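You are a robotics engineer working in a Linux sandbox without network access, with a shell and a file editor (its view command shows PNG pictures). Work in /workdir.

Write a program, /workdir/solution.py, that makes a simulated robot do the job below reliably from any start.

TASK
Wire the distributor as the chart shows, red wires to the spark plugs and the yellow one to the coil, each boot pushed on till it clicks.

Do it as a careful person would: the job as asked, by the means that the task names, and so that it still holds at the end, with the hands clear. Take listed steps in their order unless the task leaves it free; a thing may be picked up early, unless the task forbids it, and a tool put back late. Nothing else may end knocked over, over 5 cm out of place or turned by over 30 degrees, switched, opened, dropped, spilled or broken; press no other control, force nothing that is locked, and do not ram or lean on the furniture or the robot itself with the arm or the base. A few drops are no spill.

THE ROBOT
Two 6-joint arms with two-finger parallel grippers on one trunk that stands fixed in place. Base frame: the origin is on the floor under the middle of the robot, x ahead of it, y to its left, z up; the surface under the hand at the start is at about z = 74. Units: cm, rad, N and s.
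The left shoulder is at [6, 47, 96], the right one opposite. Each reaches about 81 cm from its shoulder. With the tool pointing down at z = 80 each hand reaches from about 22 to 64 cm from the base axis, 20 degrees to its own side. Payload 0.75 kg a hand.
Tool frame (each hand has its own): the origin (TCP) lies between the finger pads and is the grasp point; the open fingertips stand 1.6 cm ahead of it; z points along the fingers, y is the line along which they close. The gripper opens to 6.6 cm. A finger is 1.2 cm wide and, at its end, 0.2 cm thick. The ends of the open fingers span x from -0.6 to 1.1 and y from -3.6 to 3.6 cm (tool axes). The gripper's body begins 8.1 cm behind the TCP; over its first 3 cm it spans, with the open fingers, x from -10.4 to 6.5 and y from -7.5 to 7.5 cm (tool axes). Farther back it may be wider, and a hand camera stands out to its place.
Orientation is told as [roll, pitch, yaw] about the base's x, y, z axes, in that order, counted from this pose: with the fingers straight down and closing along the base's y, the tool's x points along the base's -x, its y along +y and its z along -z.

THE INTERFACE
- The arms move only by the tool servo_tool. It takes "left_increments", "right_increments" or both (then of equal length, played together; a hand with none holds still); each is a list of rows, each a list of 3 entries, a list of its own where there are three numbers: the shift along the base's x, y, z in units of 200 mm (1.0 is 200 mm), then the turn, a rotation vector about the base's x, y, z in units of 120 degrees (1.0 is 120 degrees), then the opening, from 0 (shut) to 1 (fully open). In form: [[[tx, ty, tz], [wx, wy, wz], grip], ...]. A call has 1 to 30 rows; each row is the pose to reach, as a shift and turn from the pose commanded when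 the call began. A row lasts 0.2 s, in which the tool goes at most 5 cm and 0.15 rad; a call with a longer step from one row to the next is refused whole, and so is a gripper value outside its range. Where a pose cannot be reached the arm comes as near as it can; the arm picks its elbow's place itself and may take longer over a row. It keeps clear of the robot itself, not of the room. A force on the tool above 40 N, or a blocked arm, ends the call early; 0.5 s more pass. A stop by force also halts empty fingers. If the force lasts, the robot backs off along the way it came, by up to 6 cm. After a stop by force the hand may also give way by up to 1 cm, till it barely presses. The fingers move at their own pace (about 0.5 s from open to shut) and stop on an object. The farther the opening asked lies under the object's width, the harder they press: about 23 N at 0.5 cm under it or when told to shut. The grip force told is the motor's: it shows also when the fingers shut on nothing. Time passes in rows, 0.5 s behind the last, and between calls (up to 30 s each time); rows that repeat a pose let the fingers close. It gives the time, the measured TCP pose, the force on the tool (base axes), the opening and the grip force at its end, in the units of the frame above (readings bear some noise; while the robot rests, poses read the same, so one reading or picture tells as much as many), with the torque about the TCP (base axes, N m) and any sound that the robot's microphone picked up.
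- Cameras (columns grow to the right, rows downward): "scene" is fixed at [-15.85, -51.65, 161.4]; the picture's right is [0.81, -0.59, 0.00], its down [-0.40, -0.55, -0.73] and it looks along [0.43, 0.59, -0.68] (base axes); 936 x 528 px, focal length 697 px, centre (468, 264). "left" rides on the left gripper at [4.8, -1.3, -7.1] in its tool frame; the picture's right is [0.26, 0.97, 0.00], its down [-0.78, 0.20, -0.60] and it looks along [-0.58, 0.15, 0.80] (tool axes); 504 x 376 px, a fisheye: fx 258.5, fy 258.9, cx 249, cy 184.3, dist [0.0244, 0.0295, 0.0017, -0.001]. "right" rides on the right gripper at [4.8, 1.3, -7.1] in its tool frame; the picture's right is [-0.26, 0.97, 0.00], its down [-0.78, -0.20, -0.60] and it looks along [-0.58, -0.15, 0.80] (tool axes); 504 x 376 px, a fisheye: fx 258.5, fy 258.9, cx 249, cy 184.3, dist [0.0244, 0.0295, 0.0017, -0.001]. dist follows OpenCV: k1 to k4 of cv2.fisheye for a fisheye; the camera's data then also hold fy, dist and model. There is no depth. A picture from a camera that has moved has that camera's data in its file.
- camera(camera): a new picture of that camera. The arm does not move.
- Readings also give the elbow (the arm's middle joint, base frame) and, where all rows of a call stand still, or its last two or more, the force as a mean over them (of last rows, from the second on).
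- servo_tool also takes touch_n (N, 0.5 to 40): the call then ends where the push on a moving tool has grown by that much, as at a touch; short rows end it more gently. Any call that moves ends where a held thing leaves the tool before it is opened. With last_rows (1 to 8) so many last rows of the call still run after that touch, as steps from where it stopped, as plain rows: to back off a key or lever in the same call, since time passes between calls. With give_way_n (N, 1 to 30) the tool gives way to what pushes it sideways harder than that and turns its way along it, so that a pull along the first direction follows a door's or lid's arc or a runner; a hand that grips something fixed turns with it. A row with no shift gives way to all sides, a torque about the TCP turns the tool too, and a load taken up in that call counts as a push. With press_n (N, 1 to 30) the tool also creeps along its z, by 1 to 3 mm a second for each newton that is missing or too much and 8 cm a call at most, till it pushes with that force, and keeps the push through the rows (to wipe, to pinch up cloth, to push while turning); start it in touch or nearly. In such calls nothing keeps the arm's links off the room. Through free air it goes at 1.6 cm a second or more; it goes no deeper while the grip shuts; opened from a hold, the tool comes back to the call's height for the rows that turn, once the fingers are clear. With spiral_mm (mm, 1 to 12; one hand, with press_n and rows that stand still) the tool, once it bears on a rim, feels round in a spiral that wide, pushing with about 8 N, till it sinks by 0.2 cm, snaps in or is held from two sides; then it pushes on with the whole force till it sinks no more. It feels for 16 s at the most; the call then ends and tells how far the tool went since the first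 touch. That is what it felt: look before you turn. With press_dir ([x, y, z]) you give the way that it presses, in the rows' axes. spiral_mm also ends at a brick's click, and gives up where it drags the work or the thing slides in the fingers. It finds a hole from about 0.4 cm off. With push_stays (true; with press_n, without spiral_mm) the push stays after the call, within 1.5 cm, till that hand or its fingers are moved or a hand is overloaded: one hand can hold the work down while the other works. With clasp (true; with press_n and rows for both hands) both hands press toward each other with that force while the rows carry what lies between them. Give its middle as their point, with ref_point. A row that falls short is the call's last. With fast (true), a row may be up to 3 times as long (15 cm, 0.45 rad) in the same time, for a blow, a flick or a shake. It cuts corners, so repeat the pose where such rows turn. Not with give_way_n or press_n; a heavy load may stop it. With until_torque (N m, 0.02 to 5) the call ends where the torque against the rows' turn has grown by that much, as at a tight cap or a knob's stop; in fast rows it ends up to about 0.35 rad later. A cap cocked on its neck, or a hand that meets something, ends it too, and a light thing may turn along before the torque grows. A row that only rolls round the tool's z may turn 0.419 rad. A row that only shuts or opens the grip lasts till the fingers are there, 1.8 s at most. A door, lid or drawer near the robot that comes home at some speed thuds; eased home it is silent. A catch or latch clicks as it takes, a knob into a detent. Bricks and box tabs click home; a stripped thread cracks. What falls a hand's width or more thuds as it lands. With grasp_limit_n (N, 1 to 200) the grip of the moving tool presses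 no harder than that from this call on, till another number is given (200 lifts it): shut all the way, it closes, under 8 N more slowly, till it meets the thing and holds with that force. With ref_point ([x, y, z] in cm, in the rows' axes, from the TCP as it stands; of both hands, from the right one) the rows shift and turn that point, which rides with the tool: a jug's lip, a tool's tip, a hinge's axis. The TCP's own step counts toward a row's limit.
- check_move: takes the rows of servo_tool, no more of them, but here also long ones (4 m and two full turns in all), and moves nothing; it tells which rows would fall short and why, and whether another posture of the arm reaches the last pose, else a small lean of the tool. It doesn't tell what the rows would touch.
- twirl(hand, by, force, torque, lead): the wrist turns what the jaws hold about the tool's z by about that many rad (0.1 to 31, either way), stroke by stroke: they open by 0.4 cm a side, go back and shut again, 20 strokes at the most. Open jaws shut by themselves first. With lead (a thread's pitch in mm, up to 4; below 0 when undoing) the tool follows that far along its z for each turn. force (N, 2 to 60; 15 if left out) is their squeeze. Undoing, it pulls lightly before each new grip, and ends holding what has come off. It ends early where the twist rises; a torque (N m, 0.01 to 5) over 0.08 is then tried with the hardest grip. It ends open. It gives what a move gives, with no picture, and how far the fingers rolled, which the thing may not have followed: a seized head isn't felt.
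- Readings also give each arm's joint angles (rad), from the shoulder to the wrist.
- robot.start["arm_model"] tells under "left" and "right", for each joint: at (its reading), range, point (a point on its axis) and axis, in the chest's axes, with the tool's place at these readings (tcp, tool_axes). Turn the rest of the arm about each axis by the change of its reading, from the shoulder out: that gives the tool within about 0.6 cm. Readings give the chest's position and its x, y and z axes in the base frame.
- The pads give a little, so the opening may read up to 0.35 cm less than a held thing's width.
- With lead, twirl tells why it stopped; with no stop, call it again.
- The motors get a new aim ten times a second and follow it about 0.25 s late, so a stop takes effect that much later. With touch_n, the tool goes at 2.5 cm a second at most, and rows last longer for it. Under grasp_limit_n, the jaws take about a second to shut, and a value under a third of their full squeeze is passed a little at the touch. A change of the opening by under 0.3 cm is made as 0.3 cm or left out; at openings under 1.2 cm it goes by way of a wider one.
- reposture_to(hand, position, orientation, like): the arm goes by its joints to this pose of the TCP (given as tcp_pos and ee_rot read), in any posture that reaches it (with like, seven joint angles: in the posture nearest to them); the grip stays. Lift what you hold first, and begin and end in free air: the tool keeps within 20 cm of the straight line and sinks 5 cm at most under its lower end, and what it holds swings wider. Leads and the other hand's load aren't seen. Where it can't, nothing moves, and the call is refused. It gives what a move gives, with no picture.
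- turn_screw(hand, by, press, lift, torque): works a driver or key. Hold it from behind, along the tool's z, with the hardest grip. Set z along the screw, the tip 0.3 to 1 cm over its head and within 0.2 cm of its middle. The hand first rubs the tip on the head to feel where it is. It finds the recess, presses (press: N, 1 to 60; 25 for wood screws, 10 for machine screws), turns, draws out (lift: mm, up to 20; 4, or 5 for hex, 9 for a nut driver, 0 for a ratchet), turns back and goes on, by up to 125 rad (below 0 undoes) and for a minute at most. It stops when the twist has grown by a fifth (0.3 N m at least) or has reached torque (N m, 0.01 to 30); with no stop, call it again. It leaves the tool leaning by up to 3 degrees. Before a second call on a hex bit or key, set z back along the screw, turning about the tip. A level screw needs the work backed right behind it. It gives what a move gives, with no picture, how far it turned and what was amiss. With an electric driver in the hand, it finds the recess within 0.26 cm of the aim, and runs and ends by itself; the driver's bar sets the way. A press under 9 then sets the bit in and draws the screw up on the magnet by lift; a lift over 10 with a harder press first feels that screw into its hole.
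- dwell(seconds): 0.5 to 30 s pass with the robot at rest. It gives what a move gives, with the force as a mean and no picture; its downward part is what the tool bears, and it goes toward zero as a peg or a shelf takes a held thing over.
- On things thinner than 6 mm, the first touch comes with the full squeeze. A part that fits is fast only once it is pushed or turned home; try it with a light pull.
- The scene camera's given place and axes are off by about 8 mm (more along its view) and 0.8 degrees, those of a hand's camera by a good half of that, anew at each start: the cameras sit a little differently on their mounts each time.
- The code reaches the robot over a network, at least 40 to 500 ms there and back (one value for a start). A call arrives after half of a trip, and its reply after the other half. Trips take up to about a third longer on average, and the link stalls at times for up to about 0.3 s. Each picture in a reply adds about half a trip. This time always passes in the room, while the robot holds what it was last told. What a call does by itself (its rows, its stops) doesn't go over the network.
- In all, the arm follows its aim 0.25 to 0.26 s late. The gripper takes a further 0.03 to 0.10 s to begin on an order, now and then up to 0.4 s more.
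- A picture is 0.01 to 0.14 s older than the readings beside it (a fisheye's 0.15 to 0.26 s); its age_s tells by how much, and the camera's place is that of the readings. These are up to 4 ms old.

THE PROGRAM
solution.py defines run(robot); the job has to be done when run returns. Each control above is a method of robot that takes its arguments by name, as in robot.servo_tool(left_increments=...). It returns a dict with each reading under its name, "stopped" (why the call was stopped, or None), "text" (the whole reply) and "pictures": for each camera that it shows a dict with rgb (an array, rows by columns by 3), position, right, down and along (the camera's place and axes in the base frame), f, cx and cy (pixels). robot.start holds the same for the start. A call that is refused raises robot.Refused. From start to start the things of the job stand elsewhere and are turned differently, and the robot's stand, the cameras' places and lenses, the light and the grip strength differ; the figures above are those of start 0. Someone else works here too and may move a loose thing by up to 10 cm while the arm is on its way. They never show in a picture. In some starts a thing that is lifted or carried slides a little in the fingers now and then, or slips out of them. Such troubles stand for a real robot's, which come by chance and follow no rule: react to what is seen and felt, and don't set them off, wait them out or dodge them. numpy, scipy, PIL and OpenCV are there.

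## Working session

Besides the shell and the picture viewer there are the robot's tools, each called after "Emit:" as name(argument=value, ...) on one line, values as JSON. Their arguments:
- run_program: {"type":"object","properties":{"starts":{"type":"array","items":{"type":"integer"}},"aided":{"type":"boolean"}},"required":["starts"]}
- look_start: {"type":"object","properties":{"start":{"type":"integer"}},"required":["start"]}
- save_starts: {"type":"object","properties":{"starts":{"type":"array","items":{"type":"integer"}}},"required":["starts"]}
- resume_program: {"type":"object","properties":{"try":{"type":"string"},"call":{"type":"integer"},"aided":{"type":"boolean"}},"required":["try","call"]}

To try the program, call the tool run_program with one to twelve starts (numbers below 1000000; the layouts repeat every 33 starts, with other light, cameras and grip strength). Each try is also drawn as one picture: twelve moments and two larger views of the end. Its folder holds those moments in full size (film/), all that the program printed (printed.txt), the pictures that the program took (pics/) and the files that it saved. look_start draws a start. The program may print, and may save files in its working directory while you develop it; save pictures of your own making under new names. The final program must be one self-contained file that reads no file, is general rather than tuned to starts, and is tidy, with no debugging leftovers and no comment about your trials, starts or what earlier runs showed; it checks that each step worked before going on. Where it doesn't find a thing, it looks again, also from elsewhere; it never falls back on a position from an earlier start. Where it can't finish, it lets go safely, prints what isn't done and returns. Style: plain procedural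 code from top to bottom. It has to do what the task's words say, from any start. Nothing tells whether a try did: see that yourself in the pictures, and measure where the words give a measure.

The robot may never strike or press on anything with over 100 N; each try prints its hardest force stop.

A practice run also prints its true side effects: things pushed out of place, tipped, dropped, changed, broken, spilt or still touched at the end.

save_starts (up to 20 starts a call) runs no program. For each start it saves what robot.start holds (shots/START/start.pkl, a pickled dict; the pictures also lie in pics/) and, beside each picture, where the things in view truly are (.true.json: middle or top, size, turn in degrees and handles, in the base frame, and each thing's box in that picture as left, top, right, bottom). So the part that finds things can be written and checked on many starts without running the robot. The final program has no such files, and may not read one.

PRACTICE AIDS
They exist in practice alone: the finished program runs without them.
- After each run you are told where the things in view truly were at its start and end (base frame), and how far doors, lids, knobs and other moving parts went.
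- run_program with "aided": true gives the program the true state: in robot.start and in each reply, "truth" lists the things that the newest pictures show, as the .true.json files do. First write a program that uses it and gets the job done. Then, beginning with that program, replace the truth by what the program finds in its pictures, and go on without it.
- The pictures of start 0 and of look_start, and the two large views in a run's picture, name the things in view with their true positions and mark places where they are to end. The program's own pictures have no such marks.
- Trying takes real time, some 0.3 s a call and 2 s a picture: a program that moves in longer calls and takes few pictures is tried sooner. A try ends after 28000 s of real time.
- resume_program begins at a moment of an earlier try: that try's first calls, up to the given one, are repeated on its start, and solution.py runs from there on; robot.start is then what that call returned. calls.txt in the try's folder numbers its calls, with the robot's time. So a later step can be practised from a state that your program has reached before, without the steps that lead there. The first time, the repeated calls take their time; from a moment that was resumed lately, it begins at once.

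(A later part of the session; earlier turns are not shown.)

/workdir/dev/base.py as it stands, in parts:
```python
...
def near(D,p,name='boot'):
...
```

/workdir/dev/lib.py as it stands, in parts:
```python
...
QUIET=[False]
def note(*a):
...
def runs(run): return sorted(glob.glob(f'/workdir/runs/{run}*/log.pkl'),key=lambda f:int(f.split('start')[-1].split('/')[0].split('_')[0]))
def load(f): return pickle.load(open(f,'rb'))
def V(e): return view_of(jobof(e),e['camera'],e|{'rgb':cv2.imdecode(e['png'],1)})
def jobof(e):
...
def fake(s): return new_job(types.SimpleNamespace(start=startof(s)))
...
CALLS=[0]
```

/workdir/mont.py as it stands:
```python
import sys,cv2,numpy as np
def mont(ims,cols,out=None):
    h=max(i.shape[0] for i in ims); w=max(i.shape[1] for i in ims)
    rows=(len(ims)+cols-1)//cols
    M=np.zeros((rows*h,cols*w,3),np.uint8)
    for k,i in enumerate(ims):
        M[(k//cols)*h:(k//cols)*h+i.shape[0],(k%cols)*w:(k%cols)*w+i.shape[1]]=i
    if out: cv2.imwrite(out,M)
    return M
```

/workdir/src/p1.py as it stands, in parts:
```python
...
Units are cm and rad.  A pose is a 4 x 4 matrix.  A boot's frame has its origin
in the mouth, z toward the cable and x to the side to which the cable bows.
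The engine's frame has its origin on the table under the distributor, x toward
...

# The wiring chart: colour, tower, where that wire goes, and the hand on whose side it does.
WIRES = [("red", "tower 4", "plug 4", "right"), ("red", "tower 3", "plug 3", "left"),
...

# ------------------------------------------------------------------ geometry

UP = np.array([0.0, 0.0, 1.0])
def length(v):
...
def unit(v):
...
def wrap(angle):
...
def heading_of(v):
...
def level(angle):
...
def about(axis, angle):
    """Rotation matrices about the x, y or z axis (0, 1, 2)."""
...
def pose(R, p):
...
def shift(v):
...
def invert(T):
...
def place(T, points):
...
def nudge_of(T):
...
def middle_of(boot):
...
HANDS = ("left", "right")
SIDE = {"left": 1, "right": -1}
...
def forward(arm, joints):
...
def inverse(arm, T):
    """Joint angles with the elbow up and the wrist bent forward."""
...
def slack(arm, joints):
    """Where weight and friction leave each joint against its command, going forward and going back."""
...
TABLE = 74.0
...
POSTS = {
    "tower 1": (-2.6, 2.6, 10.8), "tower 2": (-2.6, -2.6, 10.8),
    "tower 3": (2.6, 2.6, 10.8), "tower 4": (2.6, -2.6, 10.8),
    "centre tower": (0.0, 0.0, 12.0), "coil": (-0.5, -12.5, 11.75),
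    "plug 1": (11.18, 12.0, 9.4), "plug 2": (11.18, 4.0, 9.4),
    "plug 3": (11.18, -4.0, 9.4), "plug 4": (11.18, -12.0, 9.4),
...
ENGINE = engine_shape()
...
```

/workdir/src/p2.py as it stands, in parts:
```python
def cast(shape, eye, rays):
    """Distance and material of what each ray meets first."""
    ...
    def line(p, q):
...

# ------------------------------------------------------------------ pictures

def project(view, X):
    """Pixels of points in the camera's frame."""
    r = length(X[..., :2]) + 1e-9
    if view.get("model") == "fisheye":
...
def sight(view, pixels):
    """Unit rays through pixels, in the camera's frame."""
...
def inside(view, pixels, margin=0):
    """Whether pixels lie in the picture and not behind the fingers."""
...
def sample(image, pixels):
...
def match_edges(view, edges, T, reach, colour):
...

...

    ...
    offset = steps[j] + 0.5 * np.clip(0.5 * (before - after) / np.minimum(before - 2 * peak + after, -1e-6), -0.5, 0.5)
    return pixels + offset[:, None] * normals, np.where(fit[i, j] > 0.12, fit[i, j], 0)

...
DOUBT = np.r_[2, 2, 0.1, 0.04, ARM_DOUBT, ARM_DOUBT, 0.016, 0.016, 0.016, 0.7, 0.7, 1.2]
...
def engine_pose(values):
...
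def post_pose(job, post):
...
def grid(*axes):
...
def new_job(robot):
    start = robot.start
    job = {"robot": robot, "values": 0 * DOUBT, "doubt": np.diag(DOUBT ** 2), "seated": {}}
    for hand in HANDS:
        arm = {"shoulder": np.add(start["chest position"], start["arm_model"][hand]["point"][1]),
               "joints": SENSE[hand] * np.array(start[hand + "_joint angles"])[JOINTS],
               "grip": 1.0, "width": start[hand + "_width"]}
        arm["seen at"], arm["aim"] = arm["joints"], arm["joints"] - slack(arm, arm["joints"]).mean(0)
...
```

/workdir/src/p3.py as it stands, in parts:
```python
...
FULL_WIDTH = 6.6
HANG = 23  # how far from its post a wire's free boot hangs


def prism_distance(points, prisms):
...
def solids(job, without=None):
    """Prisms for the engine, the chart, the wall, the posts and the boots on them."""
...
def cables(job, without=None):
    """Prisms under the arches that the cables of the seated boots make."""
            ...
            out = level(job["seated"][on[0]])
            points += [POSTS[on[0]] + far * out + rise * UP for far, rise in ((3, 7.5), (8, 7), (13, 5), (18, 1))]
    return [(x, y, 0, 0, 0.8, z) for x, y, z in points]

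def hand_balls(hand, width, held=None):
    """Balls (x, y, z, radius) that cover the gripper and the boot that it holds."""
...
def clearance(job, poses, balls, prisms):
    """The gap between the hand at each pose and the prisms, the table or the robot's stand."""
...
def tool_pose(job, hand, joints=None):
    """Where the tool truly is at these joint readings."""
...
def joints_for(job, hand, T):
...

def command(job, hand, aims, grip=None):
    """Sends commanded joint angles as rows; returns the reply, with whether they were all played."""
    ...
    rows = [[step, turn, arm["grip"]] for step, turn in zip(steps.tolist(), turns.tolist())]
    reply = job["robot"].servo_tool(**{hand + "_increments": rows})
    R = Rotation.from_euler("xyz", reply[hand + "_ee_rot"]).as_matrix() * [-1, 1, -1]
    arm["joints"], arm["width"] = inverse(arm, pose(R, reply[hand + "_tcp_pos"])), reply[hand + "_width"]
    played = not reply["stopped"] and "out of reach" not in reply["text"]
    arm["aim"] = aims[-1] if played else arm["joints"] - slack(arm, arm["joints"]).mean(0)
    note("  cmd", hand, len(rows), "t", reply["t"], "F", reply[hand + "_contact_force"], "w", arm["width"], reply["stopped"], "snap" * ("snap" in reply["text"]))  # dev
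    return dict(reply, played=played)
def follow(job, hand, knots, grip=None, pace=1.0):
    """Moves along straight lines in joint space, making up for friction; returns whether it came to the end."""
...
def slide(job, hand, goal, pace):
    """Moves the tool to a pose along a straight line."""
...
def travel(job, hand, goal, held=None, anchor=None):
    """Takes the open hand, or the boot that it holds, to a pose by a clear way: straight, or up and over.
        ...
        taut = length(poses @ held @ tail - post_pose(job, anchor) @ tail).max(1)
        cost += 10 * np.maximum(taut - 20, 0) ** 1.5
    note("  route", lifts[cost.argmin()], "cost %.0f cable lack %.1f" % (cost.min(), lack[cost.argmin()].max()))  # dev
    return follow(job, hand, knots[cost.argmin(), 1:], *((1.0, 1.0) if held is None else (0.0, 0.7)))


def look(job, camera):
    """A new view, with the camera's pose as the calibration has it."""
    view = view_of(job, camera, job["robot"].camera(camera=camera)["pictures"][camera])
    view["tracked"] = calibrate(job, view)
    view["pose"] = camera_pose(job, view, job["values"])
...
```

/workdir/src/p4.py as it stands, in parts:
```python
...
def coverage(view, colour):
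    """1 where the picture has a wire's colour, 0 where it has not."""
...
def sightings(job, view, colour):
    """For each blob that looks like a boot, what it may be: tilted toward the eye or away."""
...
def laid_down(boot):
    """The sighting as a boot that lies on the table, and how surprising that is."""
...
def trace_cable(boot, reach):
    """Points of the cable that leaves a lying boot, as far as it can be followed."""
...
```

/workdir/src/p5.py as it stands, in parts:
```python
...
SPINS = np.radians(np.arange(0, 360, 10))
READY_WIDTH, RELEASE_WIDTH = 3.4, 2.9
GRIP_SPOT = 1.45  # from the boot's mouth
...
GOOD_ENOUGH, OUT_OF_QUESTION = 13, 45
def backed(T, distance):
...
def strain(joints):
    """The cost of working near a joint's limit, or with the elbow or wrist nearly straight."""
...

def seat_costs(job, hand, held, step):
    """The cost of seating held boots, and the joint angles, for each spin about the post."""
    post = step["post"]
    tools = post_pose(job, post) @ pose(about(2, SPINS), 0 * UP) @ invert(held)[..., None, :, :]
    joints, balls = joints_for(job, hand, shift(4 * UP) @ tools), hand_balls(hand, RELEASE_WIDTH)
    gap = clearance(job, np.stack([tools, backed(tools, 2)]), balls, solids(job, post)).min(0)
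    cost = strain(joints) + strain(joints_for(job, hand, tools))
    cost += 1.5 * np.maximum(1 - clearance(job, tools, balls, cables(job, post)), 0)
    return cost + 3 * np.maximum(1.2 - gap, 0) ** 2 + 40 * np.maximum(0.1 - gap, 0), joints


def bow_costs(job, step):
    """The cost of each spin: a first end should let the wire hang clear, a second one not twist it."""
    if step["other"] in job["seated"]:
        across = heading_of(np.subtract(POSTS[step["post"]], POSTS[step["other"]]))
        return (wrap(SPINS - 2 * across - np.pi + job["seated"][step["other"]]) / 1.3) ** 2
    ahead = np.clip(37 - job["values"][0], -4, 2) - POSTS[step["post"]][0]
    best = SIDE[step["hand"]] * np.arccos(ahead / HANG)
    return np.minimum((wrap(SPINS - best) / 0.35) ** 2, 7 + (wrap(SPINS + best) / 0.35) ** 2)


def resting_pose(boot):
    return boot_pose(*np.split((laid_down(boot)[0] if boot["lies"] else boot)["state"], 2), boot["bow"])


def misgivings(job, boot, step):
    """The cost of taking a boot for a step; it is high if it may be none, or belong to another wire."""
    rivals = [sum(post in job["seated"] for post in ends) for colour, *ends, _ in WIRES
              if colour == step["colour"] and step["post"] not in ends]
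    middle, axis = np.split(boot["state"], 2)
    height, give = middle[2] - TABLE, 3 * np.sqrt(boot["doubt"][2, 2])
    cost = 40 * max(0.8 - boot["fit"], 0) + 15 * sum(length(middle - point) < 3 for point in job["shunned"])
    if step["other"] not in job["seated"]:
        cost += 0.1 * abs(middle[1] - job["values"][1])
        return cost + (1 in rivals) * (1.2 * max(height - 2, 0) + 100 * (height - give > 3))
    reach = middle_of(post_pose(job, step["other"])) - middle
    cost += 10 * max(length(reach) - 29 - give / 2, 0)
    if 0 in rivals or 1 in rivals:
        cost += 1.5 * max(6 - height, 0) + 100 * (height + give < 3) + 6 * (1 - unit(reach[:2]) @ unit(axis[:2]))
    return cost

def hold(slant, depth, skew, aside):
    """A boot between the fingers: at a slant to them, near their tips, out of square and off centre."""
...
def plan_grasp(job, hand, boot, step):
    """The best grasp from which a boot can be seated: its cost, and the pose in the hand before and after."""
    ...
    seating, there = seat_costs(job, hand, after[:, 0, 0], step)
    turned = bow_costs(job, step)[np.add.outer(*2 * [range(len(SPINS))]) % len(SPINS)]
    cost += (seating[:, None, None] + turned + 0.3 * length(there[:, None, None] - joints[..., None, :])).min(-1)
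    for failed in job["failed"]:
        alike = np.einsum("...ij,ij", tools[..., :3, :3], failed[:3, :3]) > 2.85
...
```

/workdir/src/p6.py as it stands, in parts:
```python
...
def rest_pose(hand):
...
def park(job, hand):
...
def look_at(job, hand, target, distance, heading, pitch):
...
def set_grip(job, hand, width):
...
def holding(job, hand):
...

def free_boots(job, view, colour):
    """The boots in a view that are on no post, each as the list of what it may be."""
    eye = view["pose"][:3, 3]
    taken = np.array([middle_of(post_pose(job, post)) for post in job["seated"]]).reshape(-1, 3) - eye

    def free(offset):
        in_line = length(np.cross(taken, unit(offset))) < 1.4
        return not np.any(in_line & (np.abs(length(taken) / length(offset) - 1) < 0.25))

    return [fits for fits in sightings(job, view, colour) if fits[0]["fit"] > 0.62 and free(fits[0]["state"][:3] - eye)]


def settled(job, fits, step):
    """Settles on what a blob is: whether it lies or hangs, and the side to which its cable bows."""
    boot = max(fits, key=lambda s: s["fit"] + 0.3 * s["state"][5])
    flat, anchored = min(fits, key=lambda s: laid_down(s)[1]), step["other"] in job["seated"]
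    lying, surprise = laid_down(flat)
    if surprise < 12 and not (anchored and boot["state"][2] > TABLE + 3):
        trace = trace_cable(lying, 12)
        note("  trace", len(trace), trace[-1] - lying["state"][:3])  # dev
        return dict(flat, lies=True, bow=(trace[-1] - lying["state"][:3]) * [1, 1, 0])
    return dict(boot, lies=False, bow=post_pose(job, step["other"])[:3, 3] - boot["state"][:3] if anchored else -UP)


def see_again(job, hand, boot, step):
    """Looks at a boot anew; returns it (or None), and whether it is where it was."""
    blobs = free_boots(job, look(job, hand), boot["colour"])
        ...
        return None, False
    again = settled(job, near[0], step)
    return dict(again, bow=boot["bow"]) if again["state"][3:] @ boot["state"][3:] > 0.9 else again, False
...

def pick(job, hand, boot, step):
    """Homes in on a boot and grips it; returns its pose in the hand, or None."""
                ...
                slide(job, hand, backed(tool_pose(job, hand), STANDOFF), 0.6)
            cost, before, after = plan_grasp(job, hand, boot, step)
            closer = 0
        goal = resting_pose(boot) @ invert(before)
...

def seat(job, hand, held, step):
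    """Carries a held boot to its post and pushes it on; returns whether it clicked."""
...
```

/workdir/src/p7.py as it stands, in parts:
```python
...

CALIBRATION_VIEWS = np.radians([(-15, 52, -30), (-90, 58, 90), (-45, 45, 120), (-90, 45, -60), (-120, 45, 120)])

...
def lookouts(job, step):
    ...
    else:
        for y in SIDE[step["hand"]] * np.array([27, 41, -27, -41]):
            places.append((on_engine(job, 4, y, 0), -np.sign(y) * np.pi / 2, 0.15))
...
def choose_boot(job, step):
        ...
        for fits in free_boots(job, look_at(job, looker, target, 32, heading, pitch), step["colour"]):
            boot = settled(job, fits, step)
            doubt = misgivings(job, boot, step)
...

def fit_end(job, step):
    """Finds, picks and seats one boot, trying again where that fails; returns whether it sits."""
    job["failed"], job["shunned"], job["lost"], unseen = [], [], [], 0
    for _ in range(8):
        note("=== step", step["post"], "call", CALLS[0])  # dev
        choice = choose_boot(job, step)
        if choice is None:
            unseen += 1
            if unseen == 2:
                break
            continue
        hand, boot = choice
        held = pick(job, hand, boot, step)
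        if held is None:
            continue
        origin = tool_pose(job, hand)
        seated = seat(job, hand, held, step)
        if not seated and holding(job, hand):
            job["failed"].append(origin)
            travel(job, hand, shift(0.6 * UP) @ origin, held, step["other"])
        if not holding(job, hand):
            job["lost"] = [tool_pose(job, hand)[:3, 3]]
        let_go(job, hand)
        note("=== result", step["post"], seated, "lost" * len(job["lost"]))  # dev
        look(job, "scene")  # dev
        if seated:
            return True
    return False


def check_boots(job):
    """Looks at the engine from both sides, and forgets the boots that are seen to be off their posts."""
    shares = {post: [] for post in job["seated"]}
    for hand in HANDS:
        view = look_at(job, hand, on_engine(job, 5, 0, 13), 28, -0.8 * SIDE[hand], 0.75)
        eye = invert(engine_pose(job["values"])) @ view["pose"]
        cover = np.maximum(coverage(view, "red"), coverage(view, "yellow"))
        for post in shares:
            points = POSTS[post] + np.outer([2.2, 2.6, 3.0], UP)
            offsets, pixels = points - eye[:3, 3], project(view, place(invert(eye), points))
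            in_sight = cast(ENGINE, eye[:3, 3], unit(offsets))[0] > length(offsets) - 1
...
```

```bash
cd /workdir && rm -rf src_v2 && cp -r src src_v2 && cat > /tmp/ed1.py <<'E'
import re
def sub(f,a,b,n=1):
    s=open(f).read(); assert s.count(a)>=1,(f,a); assert n!=1 or s.count(a)==1,(f,a,s.count(a)); open(f,'w').write(s.replace(a,b))
def between(f,a,b,new):
    s=open(f).read(); i=s.index(a); j=s.index(b,i) if b else len(s); open(f,'w').write(s[:i]+new+s[j:])
E
cat > /tmp/e.py <<'E'
exec(open('/tmp/ed1.py').read())
between('src/p1.py','# The wiring chart','# ------------------------------------------------------------------ geometry','''# The wiring chart: colour, tower, where that wire goes, and on which side to look for a wire first.
WIRES = [("red", "tower 3", "plug 3", "left"), ("red", "tower 4", "plug 4", "right"),
         ("yellow", "centre tower", "coil", "right"), ("red", "tower 2", "plug 2", "left"),
         ("red", "tower 1", "plug 1", "left")]

''')
sub('src/p1.py','and x to the side to which the cable bows.','and x to the side to which the cable falls.')
sub('src/p2.py','''    return pixels + offset[:, None] * normals, np''','''    offset -= COLOUR_BLEED if colour else 0
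    return pixels + offset[:, None] * normals, np''')
sub('src/p2.py','''# ------------------------------------------------------------------ pictures
''','''# ------------------------------------------------------------------ pictures

COLOUR_BLEED = 0.2  # pixels by which a boot seems wider than it is

''') if '- pictures' in open('src/p2.py').read() else None
sub('src/p2.py','"seated": {}}','"seated": {}, "pops": 0}')
# ---- p3
sub('src/p3.py','HANG = 23  # how far from its post a wire\'s free boot hangs\n','''HANG = 23  # how far from its post a wire's free boot hangs
HANGING = np.array([(3, 7.5), (8, 7), (13, 5), (18, 1), (HANG, -4)])  # that cable: how far out, how far up
''')
sub('src/p3.py','for far, rise in ((3, 7.5), (8, 7), (13, 5), (18, 1))]','for far, rise in HANGING[:-1]]')
sub('src/p3.py','''def hand_balls(''','''def dangling(boot):
    """Points of the cable that hangs from a boot in the air."""
    out = level(heading_of(boot[..., :3, 2] + 0.23 * boot[..., :3, 0]))[..., None, :]
    far, rise = HANGING.T[..., None]
    droop = 0.6 * far * np.arccos(np.clip(boot[..., 2, 2], -1, 1))[..., None, None]
    return boot[..., None, :3, 3] + far * out + (rise - droop) * UP


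def hand_balls(''')
sub('src/p3.py','''def command(job''','''def listen(job, reply):
    """Counts the pops of boots that come off."""
    job["pops"] += sum(line.count("pop") for line in reply["text"].splitlines() if line.startswith("heard"))
    return reply


def command(job''')
sub('src/p3.py','''    reply = job["robot"].servo_tool(**{hand + "_increments": rows})
''','''    reply = listen(job, job["robot"].servo_tool(**{hand + "_increments": rows}))
''')
sub('src/p3.py','''    arm["aim"] = aims[-1] if played else arm["joints"] - slack(arm, arm["joints"]).mean(0)
''','''    if played:
        arm["aim"] = aims[-1]
    elif "the commanded pose is now the measured one" in reply["text"]:
        arm["aim"] = arm["joints"]
    else:
        arm["aim"] = arm["joints"] - slack(arm, arm["joints"]).mean(0)
''')
sub('src/p3.py','''        cost += 10 * np.maximum(taut - 20, 0) ** 1.5
''','''        cost += 10 * np.maximum(taut - 20, 0) ** 1.5
    elif held is not None:
        points = place(invert(engine_pose(job["values"])), dangling(poses @ held))
        snag = np.maximum(3 - prism_distance(np.maximum(points, [-99, -99, 0.5]), solids(job) + cables(job)), 0).max(-1)
        cost += (snag[:, 1:] * length(np.diff(points[..., -1, :], axis=1))).sum(1)
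''')
sub('src/p3.py','''job["robot"].camera(camera=camera)["pictures"][camera])
    view["tracked"]''','''listen(job, job["robot"].camera(camera=camera))["pictures"][camera])
    view["tracked"]''')
# ---- p5
between('src/p5.py','def seat_costs','def resting_pose','''def seat_costs(job, hand, held, step):
    """The cost of seating held boots, and the joint angles, for each spin about the post."""
    post = step["post"]
    tools = post_pose(job, post) @ pose(about(2, SPINS), 0 * UP) @ invert(held)[..., None, :, :]
    joints, balls = joints_for(job, hand, shift(4 * UP) @ tools), hand_balls(hand, RELEASE_WIDTH)
    gap = clearance(job, np.stack([tools, backed(tools, 2)]), balls, solids(job, post)).min(0)
    gap = np.minimum(gap, clearance(job, tools, hand_balls(hand, HOLD_WIDTH)[12:], solids(job, post)))
    cost = strain(joints) + strain(joints_for(job, hand, tools))
    cost += 1.5 * np.maximum(1 - clearance(job, tools, balls, cables(job, post)), 0)
    return cost + 3 * np.maximum(1.2 - gap, 0) ** 2 + 60 * np.maximum(0.25 - gap, 0), joints


def hang_costs(job, step):
    """The cost of each spin for a first end: the wire should hang clear, on the side to which it goes."""
    ahead = np.clip(37 - job["values"][0], -2, 3) - POSTS[step["post"]][0]
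    best = np.sign(POSTS[step["other"]][1]) * np.arccos(ahead / HANG)
    return np.minimum((wrap(SPINS - best) / 0.3) ** 2, 14 + (wrap(SPINS + best) / 0.3) ** 2)


def twist_costs(job, hand, step, start, end):
    """The cost of carrying a second end between joint angles: it should neither twist its cable nor cross it."""
    path = start[..., None, :] + np.linspace(0, 1, 6)[:, None] * (end - start)[..., None, :]
    across = np.unwrap(heading_of(forward(job[hand], path)[..., :3, 1])) - job["values"][3]
    hangs = job["seated"][step["other"]]
    swing = wrap(heading_of(np.subtract(POSTS[step["post"]], POSTS[step["other"]])) - hangs)
    turn, first = across[..., -1] - across[..., 0], wrap(across[..., 0] + np.pi / 2 - hangs)
    off_rear = np.maximum(np.abs(first), np.abs(first + turn - swing))
    return ((turn - 2 * swing) / 1.2) ** 2 + 10 * np.maximum(off_rear - 2.1, 0)


''')
sub('src/p5.py','READY_WIDTH, RELEASE_WIDTH = 3.4, 2.9','READY_WIDTH, HOLD_WIDTH, RELEASE_WIDTH = 3.4, 1.6, 2.9')
between('src/p5.py','def misgivings','def hold(','''def misgivings(job, boot, step):
    """The cost of taking a boot for a step; it is high if it may be none, or belong to another wire."""
    middle, axis = np.split(boot["state"], 2)
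    cost = 40 * max(0.8 - boot["fit"], 0) + 15 * sum(length(middle - point) < 3 for point in job["shunned"])
    if step["other"] not in job["seated"]:
        half_done = any(colour == step["colour"] and (tower in job["seated"]) != (end in job["seated"])
                        for colour, tower, end, _ in WIRES)
        return cost + 0.1 * abs(middle[1] - job["values"][1]) + 100 * (half_done and not boot["lies"])
    reach = middle_of(post_pose(job, step["other"])) - middle
    cost += 10 * max(length(reach) - 29 - 1.5 * np.sqrt(boot["doubt"][2, 2]), 0) + 100 * boot["lies"]
    return cost + 3 * max(TABLE + 5 - middle[2], 0) + 6 * (1 - unit(reach[:2]) @ unit(axis[:2]))


''')
sub('src/p5.py','''    turned = bow_costs(job, step)[np.add.outer(*2 * [range(len(SPINS))]) % len(SPINS)]
    cost += (seating[:, None, None] + turned + 0.3 * length(there[:, None, None] - joints[..., None, :])).min(-1)
''','''    start, end = joints[..., None, :], there[:, None, None]
    if step["other"] in job["seated"]:
        cable = twist_costs(job, hand, step, start, end)
    else:
        cable = hang_costs(job, step)[np.add.outer(*2 * [range(len(SPINS))]) % len(SPINS)]
    cost += (seating[:, None, None] + cable + 0.3 * length(end - start)).min(-1)
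''')
# ---- p6
between('src/p6.py','def free_boots','def see_again','''def free_boots(job, view, colour):
    """The boots in a view that are on no post, each as the list of what it may be."""
    eye = view["pose"][:3, 3]
    taken = np.array([middle_of(post_pose(job, post)) for post in job["seated"]]).reshape(-1, 3) - eye

    def free(boot):
        offset = boot["state"][:3] - eye
        in_line = length(np.cross(taken, unit(offset))) < 1.6
        as_far = np.abs(np.log(length(taken) / length(offset))) < (0.25 if boot["fit"] > 0.85 else 0.55)
        return not np.any(in_line & as_far)

    return [fits for fits in sightings(job, view, colour) if fits[0]["fit"] > 0.62 and free(fits[0])]


def settled(fits):
    """Settles on what a blob is: whether it lies or hangs, and the side to which its cable will fall."""
    flat = min(fits, key=lambda s: laid_down(s)[1])
    lying, surprise = laid_down(flat)
    if surprise > 12:
        return dict(max(fits, key=lambda s: s["fit"] + 0.3 * s["state"][5]), lies=False, bow=-UP)
    aside = np.cross(UP, lying["state"][3:])
    side = np.sign((trace_cable(lying, 12)[-1] - lying["state"][:3]) @ aside)
    return dict(flat, lies=True, bow=side * aside - 0.32 * UP)


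''')
sub('src/p6.py','again = settled(job, near[0], step)','again = settled(near[0])')
sub('src/p6.py','def see_again(job, hand, boot, step):','def see_again(job, hand, boot):')
sub('src/p6.py','see_again(job, hand, boot, step)','see_again(job, hand, boot)')
sub('src/p6.py','''            cost, before, after = plan_grasp(job, hand, boot, step)
''','''            note_hang(job, boot, step)
            cost, before, after = plan_grasp(job, hand, boot, step)
''')
sub('src/p6.py','''def pick(job''','''def note_hang(job, boot, step):
    """Notes the direction in which a second end truly hangs from its post."""
    if step["other"] in job["seated"]:
        job["seated"][step["other"]] = heading_of(invert(post_pose(job, step["other"])) @ [*boot["state"][:3], 1])


def pick(job''')
between('src/p6.py','def seat(job',None,'''def stand_upright(job, hand, held, step, spin):
    """Raises a first end beside the engine, where its cable can swing freely to its own side."""
    spots = grid([0, 6], SIDE[hand] * np.array([22, 28, 16]), [16, 12]) + np.multiply(POSTS[step["post"]], [1, 0, 1])
    tools = engine_pose(job["values"]) @ pose(about(2, spin), spots) @ invert(held)
    cost = strain(joints_for(job, hand, tools)) + 0.1 * np.arange(len(spots))
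    if travel(job, hand, tools[cost.argmin()], held):
        listen(job, job["robot"].dwell(seconds=2))


def seat(job, hand, held, step):
    """Carries a held boot to its post and pushes it on; returns whether it clicked."""
    post, anchored, origin = step["post"], step["other"] in job["seated"], job[hand]["joints"]
    planned, spin, pushes, height, bias = None, None, 0, np.inf, np.zeros(3)

    def over(height):
        return post_pose(job, post) @ pose(about(2, spin), bias + height * UP) @ invert(held)

    def on_post(held):
        return shift(-bias) @ invert(post_pose(job, post)) @ tool_pose(job, hand) @ held

    for _ in range(24):
        if planned is None or (height > 2.1 and length(nudge_of(invert(planned) @ held) * [3, 3, 0, 1, 1, 1]) > 0.7):
            cost, joints = seat_costs(job, hand, held, step)
            cost += twist_costs(job, hand, step, origin, joints) if anchored else hang_costs(job, step)
            cost += 0.3 * length(joints - job[hand]["joints"])
            note("  seat", post, "spin %.0f cost %.1f" % (np.degrees(SPINS[cost.argmin()]), cost.min()), joints[cost.argmin()], "cable %.1f" % (twist_costs(job, hand, step, origin, joints) if anchored else hang_costs(job, step))[cost.argmin()])  # dev
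            if cost.min() > OUT_OF_QUESTION:
                return False
            if spin is None and not anchored:
                stand_upright(job, hand, held, step, SPINS[cost.argmin()])
                look(job, "scene")  # dev
            spin, planned, height = SPINS[cost.argmin()], held, 4.2
            if holding(job, hand) and not travel(job, hand, over(height), held, step["other"]):
                if length(tool_pose(job, hand)[:3, 3] - over(height)[:3, 3]) > 3:
                    return False
        if not holding(job, hand) or job["pops"]:
            return False
        seen, fit = boot_in_hand(job, hand, step["colour"], held)
        if fit > (0.5 if height > 3 else 0.7):
            held = seen
        boot = on_post(held)
        aside, height, lean = length(boot[:2, 3]), boot[2, 3], length(boot[:2, 2])
        note("  over", boot[:3, 3], "lean", boot[:2, 2])  # dev
        if aside > 4:
            planned = None
            continue
        if height < 1.7 and aside < 0.25 and lean < 0.25:
            slide(job, hand, over(0.4), 0.3)
            if push_home(job, hand):
                job["seated"][post] = spin
                boot_in_hand(job, hand, step["colour"], held)  # dev
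                return True
            pushes += 1
            seen, fit = boot_in_hand(job, hand, step["colour"], held)
            mouth = on_post(seen)[:3, 3]
            if fit > 0.6 and mouth[2] < 1.1 and length(mouth[:2]) < 0.5:
                bias = bias + 0.7 * mouth * [1, 1, 0]
            note("  stuck", mouth, "bias", bias)  # dev
            goal = shift(3.2 * UP) @ tool_pose(job, hand)
        elif height < 2.0:
            goal = shift((2.6 - height) * UP) @ tool_pose(job, hand)
        elif aside > 0.7 or lean > 0.17:
            goal = over(3.4)
        else:
            goal = over(1.2 if height < 3 and aside < 0.2 else 2.5)
        height += goal[2, 3] - tool_pose(job, hand)[2, 3]
        slide(job, hand, goal, 0.4)
        if pushes == 3:
            break
    return False
''')
# ---- p7
sub('src/p7.py','boot = settled(job, fits, step)','boot = settled(fits)')
sub('src/p7.py','''            for hand in HANDS:
                if doubt < lowest and SIDE[hand] * boot["state"][1] > -20:
                    cost = doubt + plan_grasp(job, hand, boot, step)[0] + 2 * (hand != looker)
''','''            supposed = dict(job, seated=dict(job["seated"]))
            note_hang(supposed, boot, step)
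            for hand in HANDS:
                if doubt < lowest and SIDE[hand] * boot["state"][1] > -20:
                    cost = doubt + plan_grasp(supposed, hand, boot, step)[0] + 2 * (hand != looker)
''')
sub('src/p7.py','SIDE[step["hand"]] * np.array([27','SIDE[step["side"]] * np.array([27')
between('src/p7.py','def fit_end',None,'''def fit_end(job, step):
    """One attempt to find, pick and seat a boot; returns whether a boot was found."""
    note("=== step", step["post"], "call", CALLS[0])  # dev
    choice = choose_boot(job, step)
    if choice is None:
        return False
    hand, boot = choice
    held = pick(job, hand, boot, step)
    if held is not None:
        origin = tool_pose(job, hand)
        seated = seat(job, hand, held, step)
        if not seated and holding(job, hand):
            job["failed"].append(origin)
            travel(job, hand, shift(0.6 * UP) @ origin, held, step["other"])
        job["lost"] = [] if holding(job, hand) else [tool_pose(job, hand)[:3, 3]]
        let_go(job, hand)
        note("=== result", step["post"], seated, "lost" * len(job["lost"]))  # dev
        look(job, "scene")  # dev
    return True


def boot_shows(job, view, post, colour):
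    """The share of a seated boot's silhouette that has its colour, or None if it is out of sight."""
    eye = invert(post_pose(job, post)) @ view["pose"]
    points = grid([-0.55, 0, 0.55], [0.6, 1.2, 1.8, 2.4]) @ [unit(np.cross(UP, eye[:3, 3])), UP]
    pixels, offsets = project(view, place(invert(eye), points)), points - eye[:3, 3]
    own, other = (sample(coverage(view, c), pixels) for c in (colour, "yellow" if colour == "red" else "red"))
    clear = cast(ENGINE, eye[:3, 3] + POSTS[post], unit(offsets))[0] > length(offsets) - 1
    clear &= inside(view, pixels, 8) & ((other < 0.9) | (own > 0.9))
    return np.mean(own[clear] > 0.75) if view["tracked"] and clear.sum() > 5 else None


def check_boots(job):
    """Looks at the engine from both sides, and forgets the boots that are off their posts."""
    views = [look_at(job, hand, on_engine(job, 5, 0, 13), 26, -0.8 * SIDE[hand], 0.75) for hand in HANDS]
    shares = {}
    for colour, *ends, _ in WIRES:
        for post in set(ends) & set(job["seated"]):
            seen = [boot_shows(job, view, post, colour) for view in views]
            shares[post] = min([share for share in seen if share is not None], default=0.85)
    note("=== check", job["pops"], {k: round(float(v), 2) for k, v in shares.items()})  # dev
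    for rank, post in enumerate(sorted(shares, key=shares.get)):
        if shares[post] < (0.9 if rank < job["pops"] else 0.3):
            del job["seated"][post]
    job["pops"] = 0


def open_steps(job):
    """What is left to do, the wires with one end on first."""
    steps = []
    for colour, tower, end, side in WIRES:
        post, other = (end, tower) if tower in job["seated"] else (tower, end)
        if post not in job["seated"]:
            steps.append({"colour": colour, "post": post, "other": other, "side": side})
    return sorted(steps, key=lambda step: step["other"] not in job["seated"])


def wire_up(job):
    tries, last = dict.fromkeys(POSTS, 0), None
    while True:
        steps = [step for step in open_steps(job) if tries[step["post"]] < MOST_TRIES]
        if not steps:
            return
        step = steps[0]
        if step != last:
            job["failed"], job["shunned"], job["lost"], last = [], [], [], step
        found = fit_end(job, step)
        tries[step["post"]] += 1 if found else 3
        if job["pops"] or not open_steps(job) or (not found and step["other"] in job["seated"]):
            check_boots(job)


def run(robot):
    job = new_job(robot)
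    try:
        for hand in HANDS:
            follow(job, hand, inverse(job[hand], rest_pose(hand)), 1.0)
        if find_engine(job):
            for hand in HANDS:
                calibrate_arm(job, hand)
            wire_up(job)
            for hand in HANDS:
                park(job, hand)
        else:
            print("The engine was not found.")
    except robot.Refused as refusal:
        print("A move was refused:", refusal)
        for hand in HANDS:
            set_grip(job, hand, FULL_WIDTH)
    for post in POSTS:
        if post not in job["seated"]:
            print("Not done: no boot on the", post)
''')
sub('src/p7.py','CALIBRATION_VIEWS = ','MOST_TRIES = 8\nCALIBRATION_VIEWS = ')
E
python /tmp/e.py && grep -n "COLOUR_BLEED" src/*.py; grep -h "TEXT" runs/017_start0/notes.txt | grep "pop" | cut -c1-600; cat dev/t21.py
```

```text
src/p2.py:63:COLOUR_BLEED = 0.2  # pixels by which a boot seems wider than it is
src/p2.py:169:    offset -= COLOUR_BLEED if colour else 0
   TEXT 261 left joints allow a turn about the tool's z of: [4.189, -1.745] | heard: pop | stops so far: 3, the hardest at 40 N | stopped in row 5 (left hand): the force on the tool passed its limit at 40 N (the readings are from after the stop); the commanded pose is now the measured one
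from lib import *
L=pickle.load(open('lay.pkl','rb'))
QUIET[0]=True
blank={'pose':pose(np.diag([1,-1,-1.]),[0,0,200]),'f':10,'cx':5,'cy':5,'red':np.zeros((10,10),np.float32),'yellow':np.zeros((10,10),np.float32)}
base=fake(0)
for s in range(33):
    job=dict(base,failed=[]); e=L[s][0]; job['values']=0*DOUBT; job['values'][:4]=e[0],e[1],74,e[2]; B=L[s][1]; out=[]
    for w in range(5):
        a,b=np.r_[B[2*w][1],74.9],np.r_[B[2*w+1][1],74.9]; ax=unit(b-a)
        left=a[1]>e[1]; bow=np.cross(UP,ax)*(1 if left or (w==4 and s in(12,23)) else -1)
        wi=(1,3,4,0,2)[w] if w else 4
        col,tower,end,hand=WIRES[wi]
        job['seated']={p:0. for _,t,n,_ in WIRES[:wi] for p in (t,n)}
        step={'colour':col,'post':tower,'other':end,'hand':hand}
        cs=[]
        for c,d in ((a,ax),(b,-ax)):
            boot={'state':np.r_[c,d],'doubt':np.eye(6)*.01,'bow':bow,'view':blank,'colour':col,'lies':True}
            t=time.time(); cost,bef,aft=plan_grasp(job,hand,boot,step); cs.append('%4.0f%s'%(min(cost,99),'*' if abs(bef[1,2])>.1 else ' '))
        out.append('/'.join(cs))
    print(s,e[:2],' '.join(out),'%.2f'%(time.time()-t))
```

```bash
cd /workdir/dev && cat > t21.py <<'E'
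from lib import *
L=pickle.load(open('lay.pkl','rb'))
QUIET[0]=True
blank={'pose':pose(np.diag([1,-1,-1.]),[0,0,200]),'f':10,'cx':5,'cy':5,'red':np.zeros((10,10),np.float32),'yellow':np.zeros((10,10),np.float32)}
base=fake(0)
def first(job,s,w,wi):
    B=L[s][1]; e=L[s][0]
    a,b=np.r_[B[2*w][1],74.9],np.r_[B[2*w+1][1],74.9]; ax=unit(b-a)
    left=a[1]>e[1]; bow=np.cross(UP,ax)*(1 if left or (w==4 and s in(12,23)) else -1)-.32*UP
    col,tower,end,hand=WIRES[wi]
    job['seated']={p:0. for _,t,n,_ in WIRES[:wi] for p in (t,n)}
    step={'colour':col,'post':tower,'other':end,'side':hand}; cs=[]
    for c,d in ((a,ax),(b,-ax)):
        boot={'state':np.r_[c,d],'doubt':np.eye(6)*.01,'bow':bow,'view':blank,'colour':col,'lies':True}
        cost,bef,aft=plan_grasp(job,hand,boot,step)
        c2=seat_costs(job,hand,aft,step)[0]+hang_costs(job,step)
        cs.append((cost,np.degrees(wrap(SPINS[c2.argmin()]))))
    return cs
def second(job,wi,hang):
    col,tower,end,_=WIRES[wi]; job['seated']={p:0. for _,t,n,_ in WIRES[:wi] for p in (t,n)}|{tower:hang}
    step={'colour':col,'post':end,'other':tower}; out=level(np.array(hang+job['values'][3]))
    c=post_pose(job,tower)[:3,3]+23.5*out-3.5*UP
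    boot={'state':np.r_[c,-.5*out+.866*UP],'doubt':np.eye(6)*.01,'bow':-UP,'view':blank,'colour':col,'lies':False}
    return plan_grasp(job,'left' if hang>0 else 'right',boot,step)[0]
for s in eval(sys.argv[1]):
    job=dict(base,failed=[]); e=L[s][0]; job['values']=0*DOUBT; job['values'][:4]=e[0],e[1],74,e[2]
    W3=[first(job,s,w,0) for w in range(3)]
    row=['W3 '+' '.join('%2.0f/%2.0f'%(min(c[0][0],99),min(c[1][0],99)) for c in W3)]
    hs=[min(sum(W3,[]))[1]]; row.append('>%4.0f'%hs[0])
    for w,wi in ((3,1),(4,2),(1,3),(2,4)):
        c=min(first(job,s,w,wi)); hs.append(c[1]); row.append('%2.0f@%4.0f'%(min(c[0],99),c[1]))
    row.append('2nd '+' '.join('%2.0f'%min(99,second(job,wi,np.radians(hs[wi]))) for wi in range(5)))
    print('%2d (%2.0f,%2.0f)'%(s,e[0],e[1]),' '.join(row),flush=True)
E
(python t21.py "range(0,33,2)" > /tmp/a.txt & python t21.py "range(1,33,2)" > /tmp/b.txt; wait; sort -n /tmp/a.txt /tmp/b.txt)
```

```text
 0 (30,14) W3  6/13  6/10  6/11 > -80 13@ -50  8@ -50  6@  70  6@  80 2nd  2  1  2  2  3
 1 (29, 0) W3 11/99  6/ 9  6/30 > -80 14@ -50  5@ -90  6@  70  6@  80 2nd  3  1  1  2  3
 2 (36,11) W3  8/52  7/ 9  7/10 > -80 16@ -50  8@ -60  4@  70  4@  80 2nd  2  1  1  2  2
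 3 (31,17) W3  6/27  6/11  6/10 > -80 14@ -50  9@ -50  6@  70  6@  80 2nd  2  1  2  2  2
 4 (41,10) W3  9/24  9/ 9  9/ 7 >-130 19@ -50  9@ -60  5@  80  4@  90 2nd  6  1  1  2  2
 5 (30, 9) W3  7/15  6/ 9  7/10 > -80 18@ -50  6@ -70  6@  70  7@  70 2nd  2  1  1  2  2
 6 (37,10) W3  7/17  7/10  7/10 > -80 17@ -50  8@ -60  5@  80  4@  80 2nd  2  1  1  2  2
 7 (32,17) W3  7/15  6/11  6/10 > -80 13@ -50 11@ -40  6@  70  6@  70 2nd  2  1 99  2  2
 8 (42,11) W3 10/11 10/ 7 10/ 8 >-130 17@ -50 12@ -50  5@  80  4@  90 2nd  5  1  2  2  2
 9 (41, 6) W3 12/30 11/ 7 11/ 9 >-130 17@ -50  8@ -70  5@  80  4@  90 2nd  3  1  1  2  2
10 (38,12) W3  7/47  7/10  7/10 > -80 17@ -50  9@ -60  5@  80  4@  80 2nd  2  1  1  2  2
11 (35,11) W3  7/28  7/12  7/11 > -80 15@ -50  7@ -60  4@  70  4@  80 2nd  2  1  1  2  2
12 (37, 4) W3  7/29  7/10  7/10 > -80 17@ -50  7@ -80  5@  80  4@  80 2nd  2  1  1  2  2
13 (39,-1) W3 13/64 12/ 8 12/11 >-130 23@ -50  5@ -90  5@  80  4@  90 2nd  3  1  1  2  2
14 (36,17) W3  7/27  7/12  7/10 > -80 18@ -50 13@ -40  5@  80  4@  80 2nd  4  1 99  2  2
15 (41, 0) W3 13/11 13/ 8 13/ 8 >-130 30@ -60  5@ -90  5@  80  4@  90 2nd  2  1  1  2  2
16 (42, 4) W3 12/ 9 12/ 7 12/ 7 >-130 18@ -50  6@ -80  5@  80  4@  90 2nd  3  1  1  2  2
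17 (34, 8) W3  7/10  6/99  6/24 > -80 15@ -50  9@ -70  5@  80  4@  80 2nd  2  1  1  2  2
18 (32,11) W3  7/12  6/10  6/10 > -80 28@ -60  8@ -60  6@  70  6@  80 2nd  2  1  1  2  2
19 (35,11) W3  7/27  7/12  7/11 > -80 15@ -50  7@ -60  4@  70  4@  80 2nd  2  1  1  2  2
20 (36,11) W3  7/29  7/10  7/10 > -80 15@ -50  8@ -60  5@  70  4@  80 2nd  2  1  1  2  2
21 (37,-2) W3 10/10 10/89 10/11 > -60 20@ -50  5@ -90  5@  80  4@  80 2nd  3  1  1  2  2
22 (40, 7) W3 12/99 10/ 7 10/10 >-130 18@ -50  8@ -70  5@  80  4@  90 2nd  4  1  1  2  2
23 (30, 5) W3  6/20  6/10  6/10 > -80 25@  90 11@ -80  6@  70  6@  80 2nd  2 30  1  2  3
24 (30,10) W3  6/14  6/10  6/40 > -80 14@ -50  6@ -70  6@  70  6@  80 2nd  2  1  1  2  3
25 (34,17) W3 30/39  6/12  6/26 > -80 13@ -50 11@ -40  5@  80  5@  80 2nd  2  1 99  2  2
26 (32,10) W3  6/21  6/11  7/10 > -80 14@ -50  8@ -60  6@  70  7@  80 2nd  2  1  1  2  2
27 (36, 9) W3  7/13  7/10  7/10 > -80 16@ -50  7@ -70  5@  70  4@  80 2nd  2  1  1  2  2
28 (32,-1) W3  7/12  7/ 9  7/ 9 > -80 15@ -50  6@ -90  6@  70  6@  70 2nd  3  1  1  2  2
29 (46, 0) W3 17/27 17/ 8 17/ 8 >-130 16@ -50  6@ -90  5@  80  4@  90 2nd  2  1  1  2  2
30 (38,10) W3  7/22  7/10  7/10 > -80 16@ -50  9@ -60  5@  80  4@  80 2nd  2  1  1  2  2
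31 (42,-2) W3 14/11 14/ 8 14/10 >-130 21@ -50  5@ -90  5@  80  4@  90 2nd  2  1  1  2  2
32 (34, 1) W3 13/99 10/16  7/99 > -80 14@ -50  5@ -90  5@  80  4@  80 2nd  2  1  1  2  2
```

```bash
cd /workdir/dev && cat > t26.py <<'E'
from lib import *
for r in sys.argv[1:]:
  for f in runs(r):
    L=load(f); E=[e for e in L if e['camera']!='scene'][-2:]; job=jobof(E[-1]); out=[]
    views=[dict(V(e),pose=e['pose'],tracked=e['tracked']) for e in E]
    for colour,*ends,_ in WIRES:
        for p in ends:
            s=[boot_shows(job,v,p,colour) for v in views]; out.append(p[0]+p[-1]+':'+'/'.join('-' if x is None else '%.1f'%x for x in s))
    print(f.split('/')[-2],' '.join(out))
E
python t26.py 017 016
```

```text
017_start0 t3:1.0/1.0 p3:0.0/0.0 t4:1.0/1.0 p4:1.0/1.0 cr:0.0/0.0 cl:1.0/- t2:1.0/- p2:1.0/1.0 t1:1.0/1.0 p1:1.0/1.0
017_start2 t3:1.0/0.8 p3:1.0/0.8 t4:0.8/1.0 p4:1.0/1.0 cr:0.4/0.8 cl:1.0/- t2:1.0/- p2:0.1/0.7 t1:-/1.0 p1:1.0/-
017_start12 t3:1.0/0.7 p3:0.0/0.0 t4:-/0.0 p4:0.5/1.0 cr:0.3/1.0 cl:0.0/- t2:1.0/1.0 p2:1.0/1.0 t1:-/1.0 p1:1.0/1.0
017_start32 t3:1.0/0.8 p3:0.0/0.5 t4:0.7/1.0 p4:1.0/1.0 cr:0.3/1.0 cl:1.0/- t2:1.0/1.0 p2:1.0/1.0 t1:1.0/- p1:1.0/1.0
016_start0 t3:-/- p3:-/- t4:1.0/- p4:0.2/0.7 cr:0.0/- cl:-/- t2:0.0/0.0 p2:-/- t1:0.0/0.0 p1:-/-
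016_start2 t3:-/- p3:0.0/0.0 t4:0.3/0.8 p4:0.0/0.0 cr:0.1/0.1 cl:-/- t2:-/0.0 p2:0.0/0.0 t1:-/0.0 p1:0.0/0.0
016_start12 t3:0.0/- p3:0.0/0.0 t4:0.3/0.8 p4:0.0/0.0 cr:0.1/0.1 cl:-/- t2:-/- p2:0.0/0.0 t1:-/0.0 p1:0.0/0.0
016_start32 t3:1.0/0.9 p3:0.0/- t4:-/1.0 p4:0.4/0.0 cr:1.0/0.6 cl:0.8/- t2:0.9/1.0 p2:1.0/0.9 t1:1.0/1.0 p1:0.0/-
```

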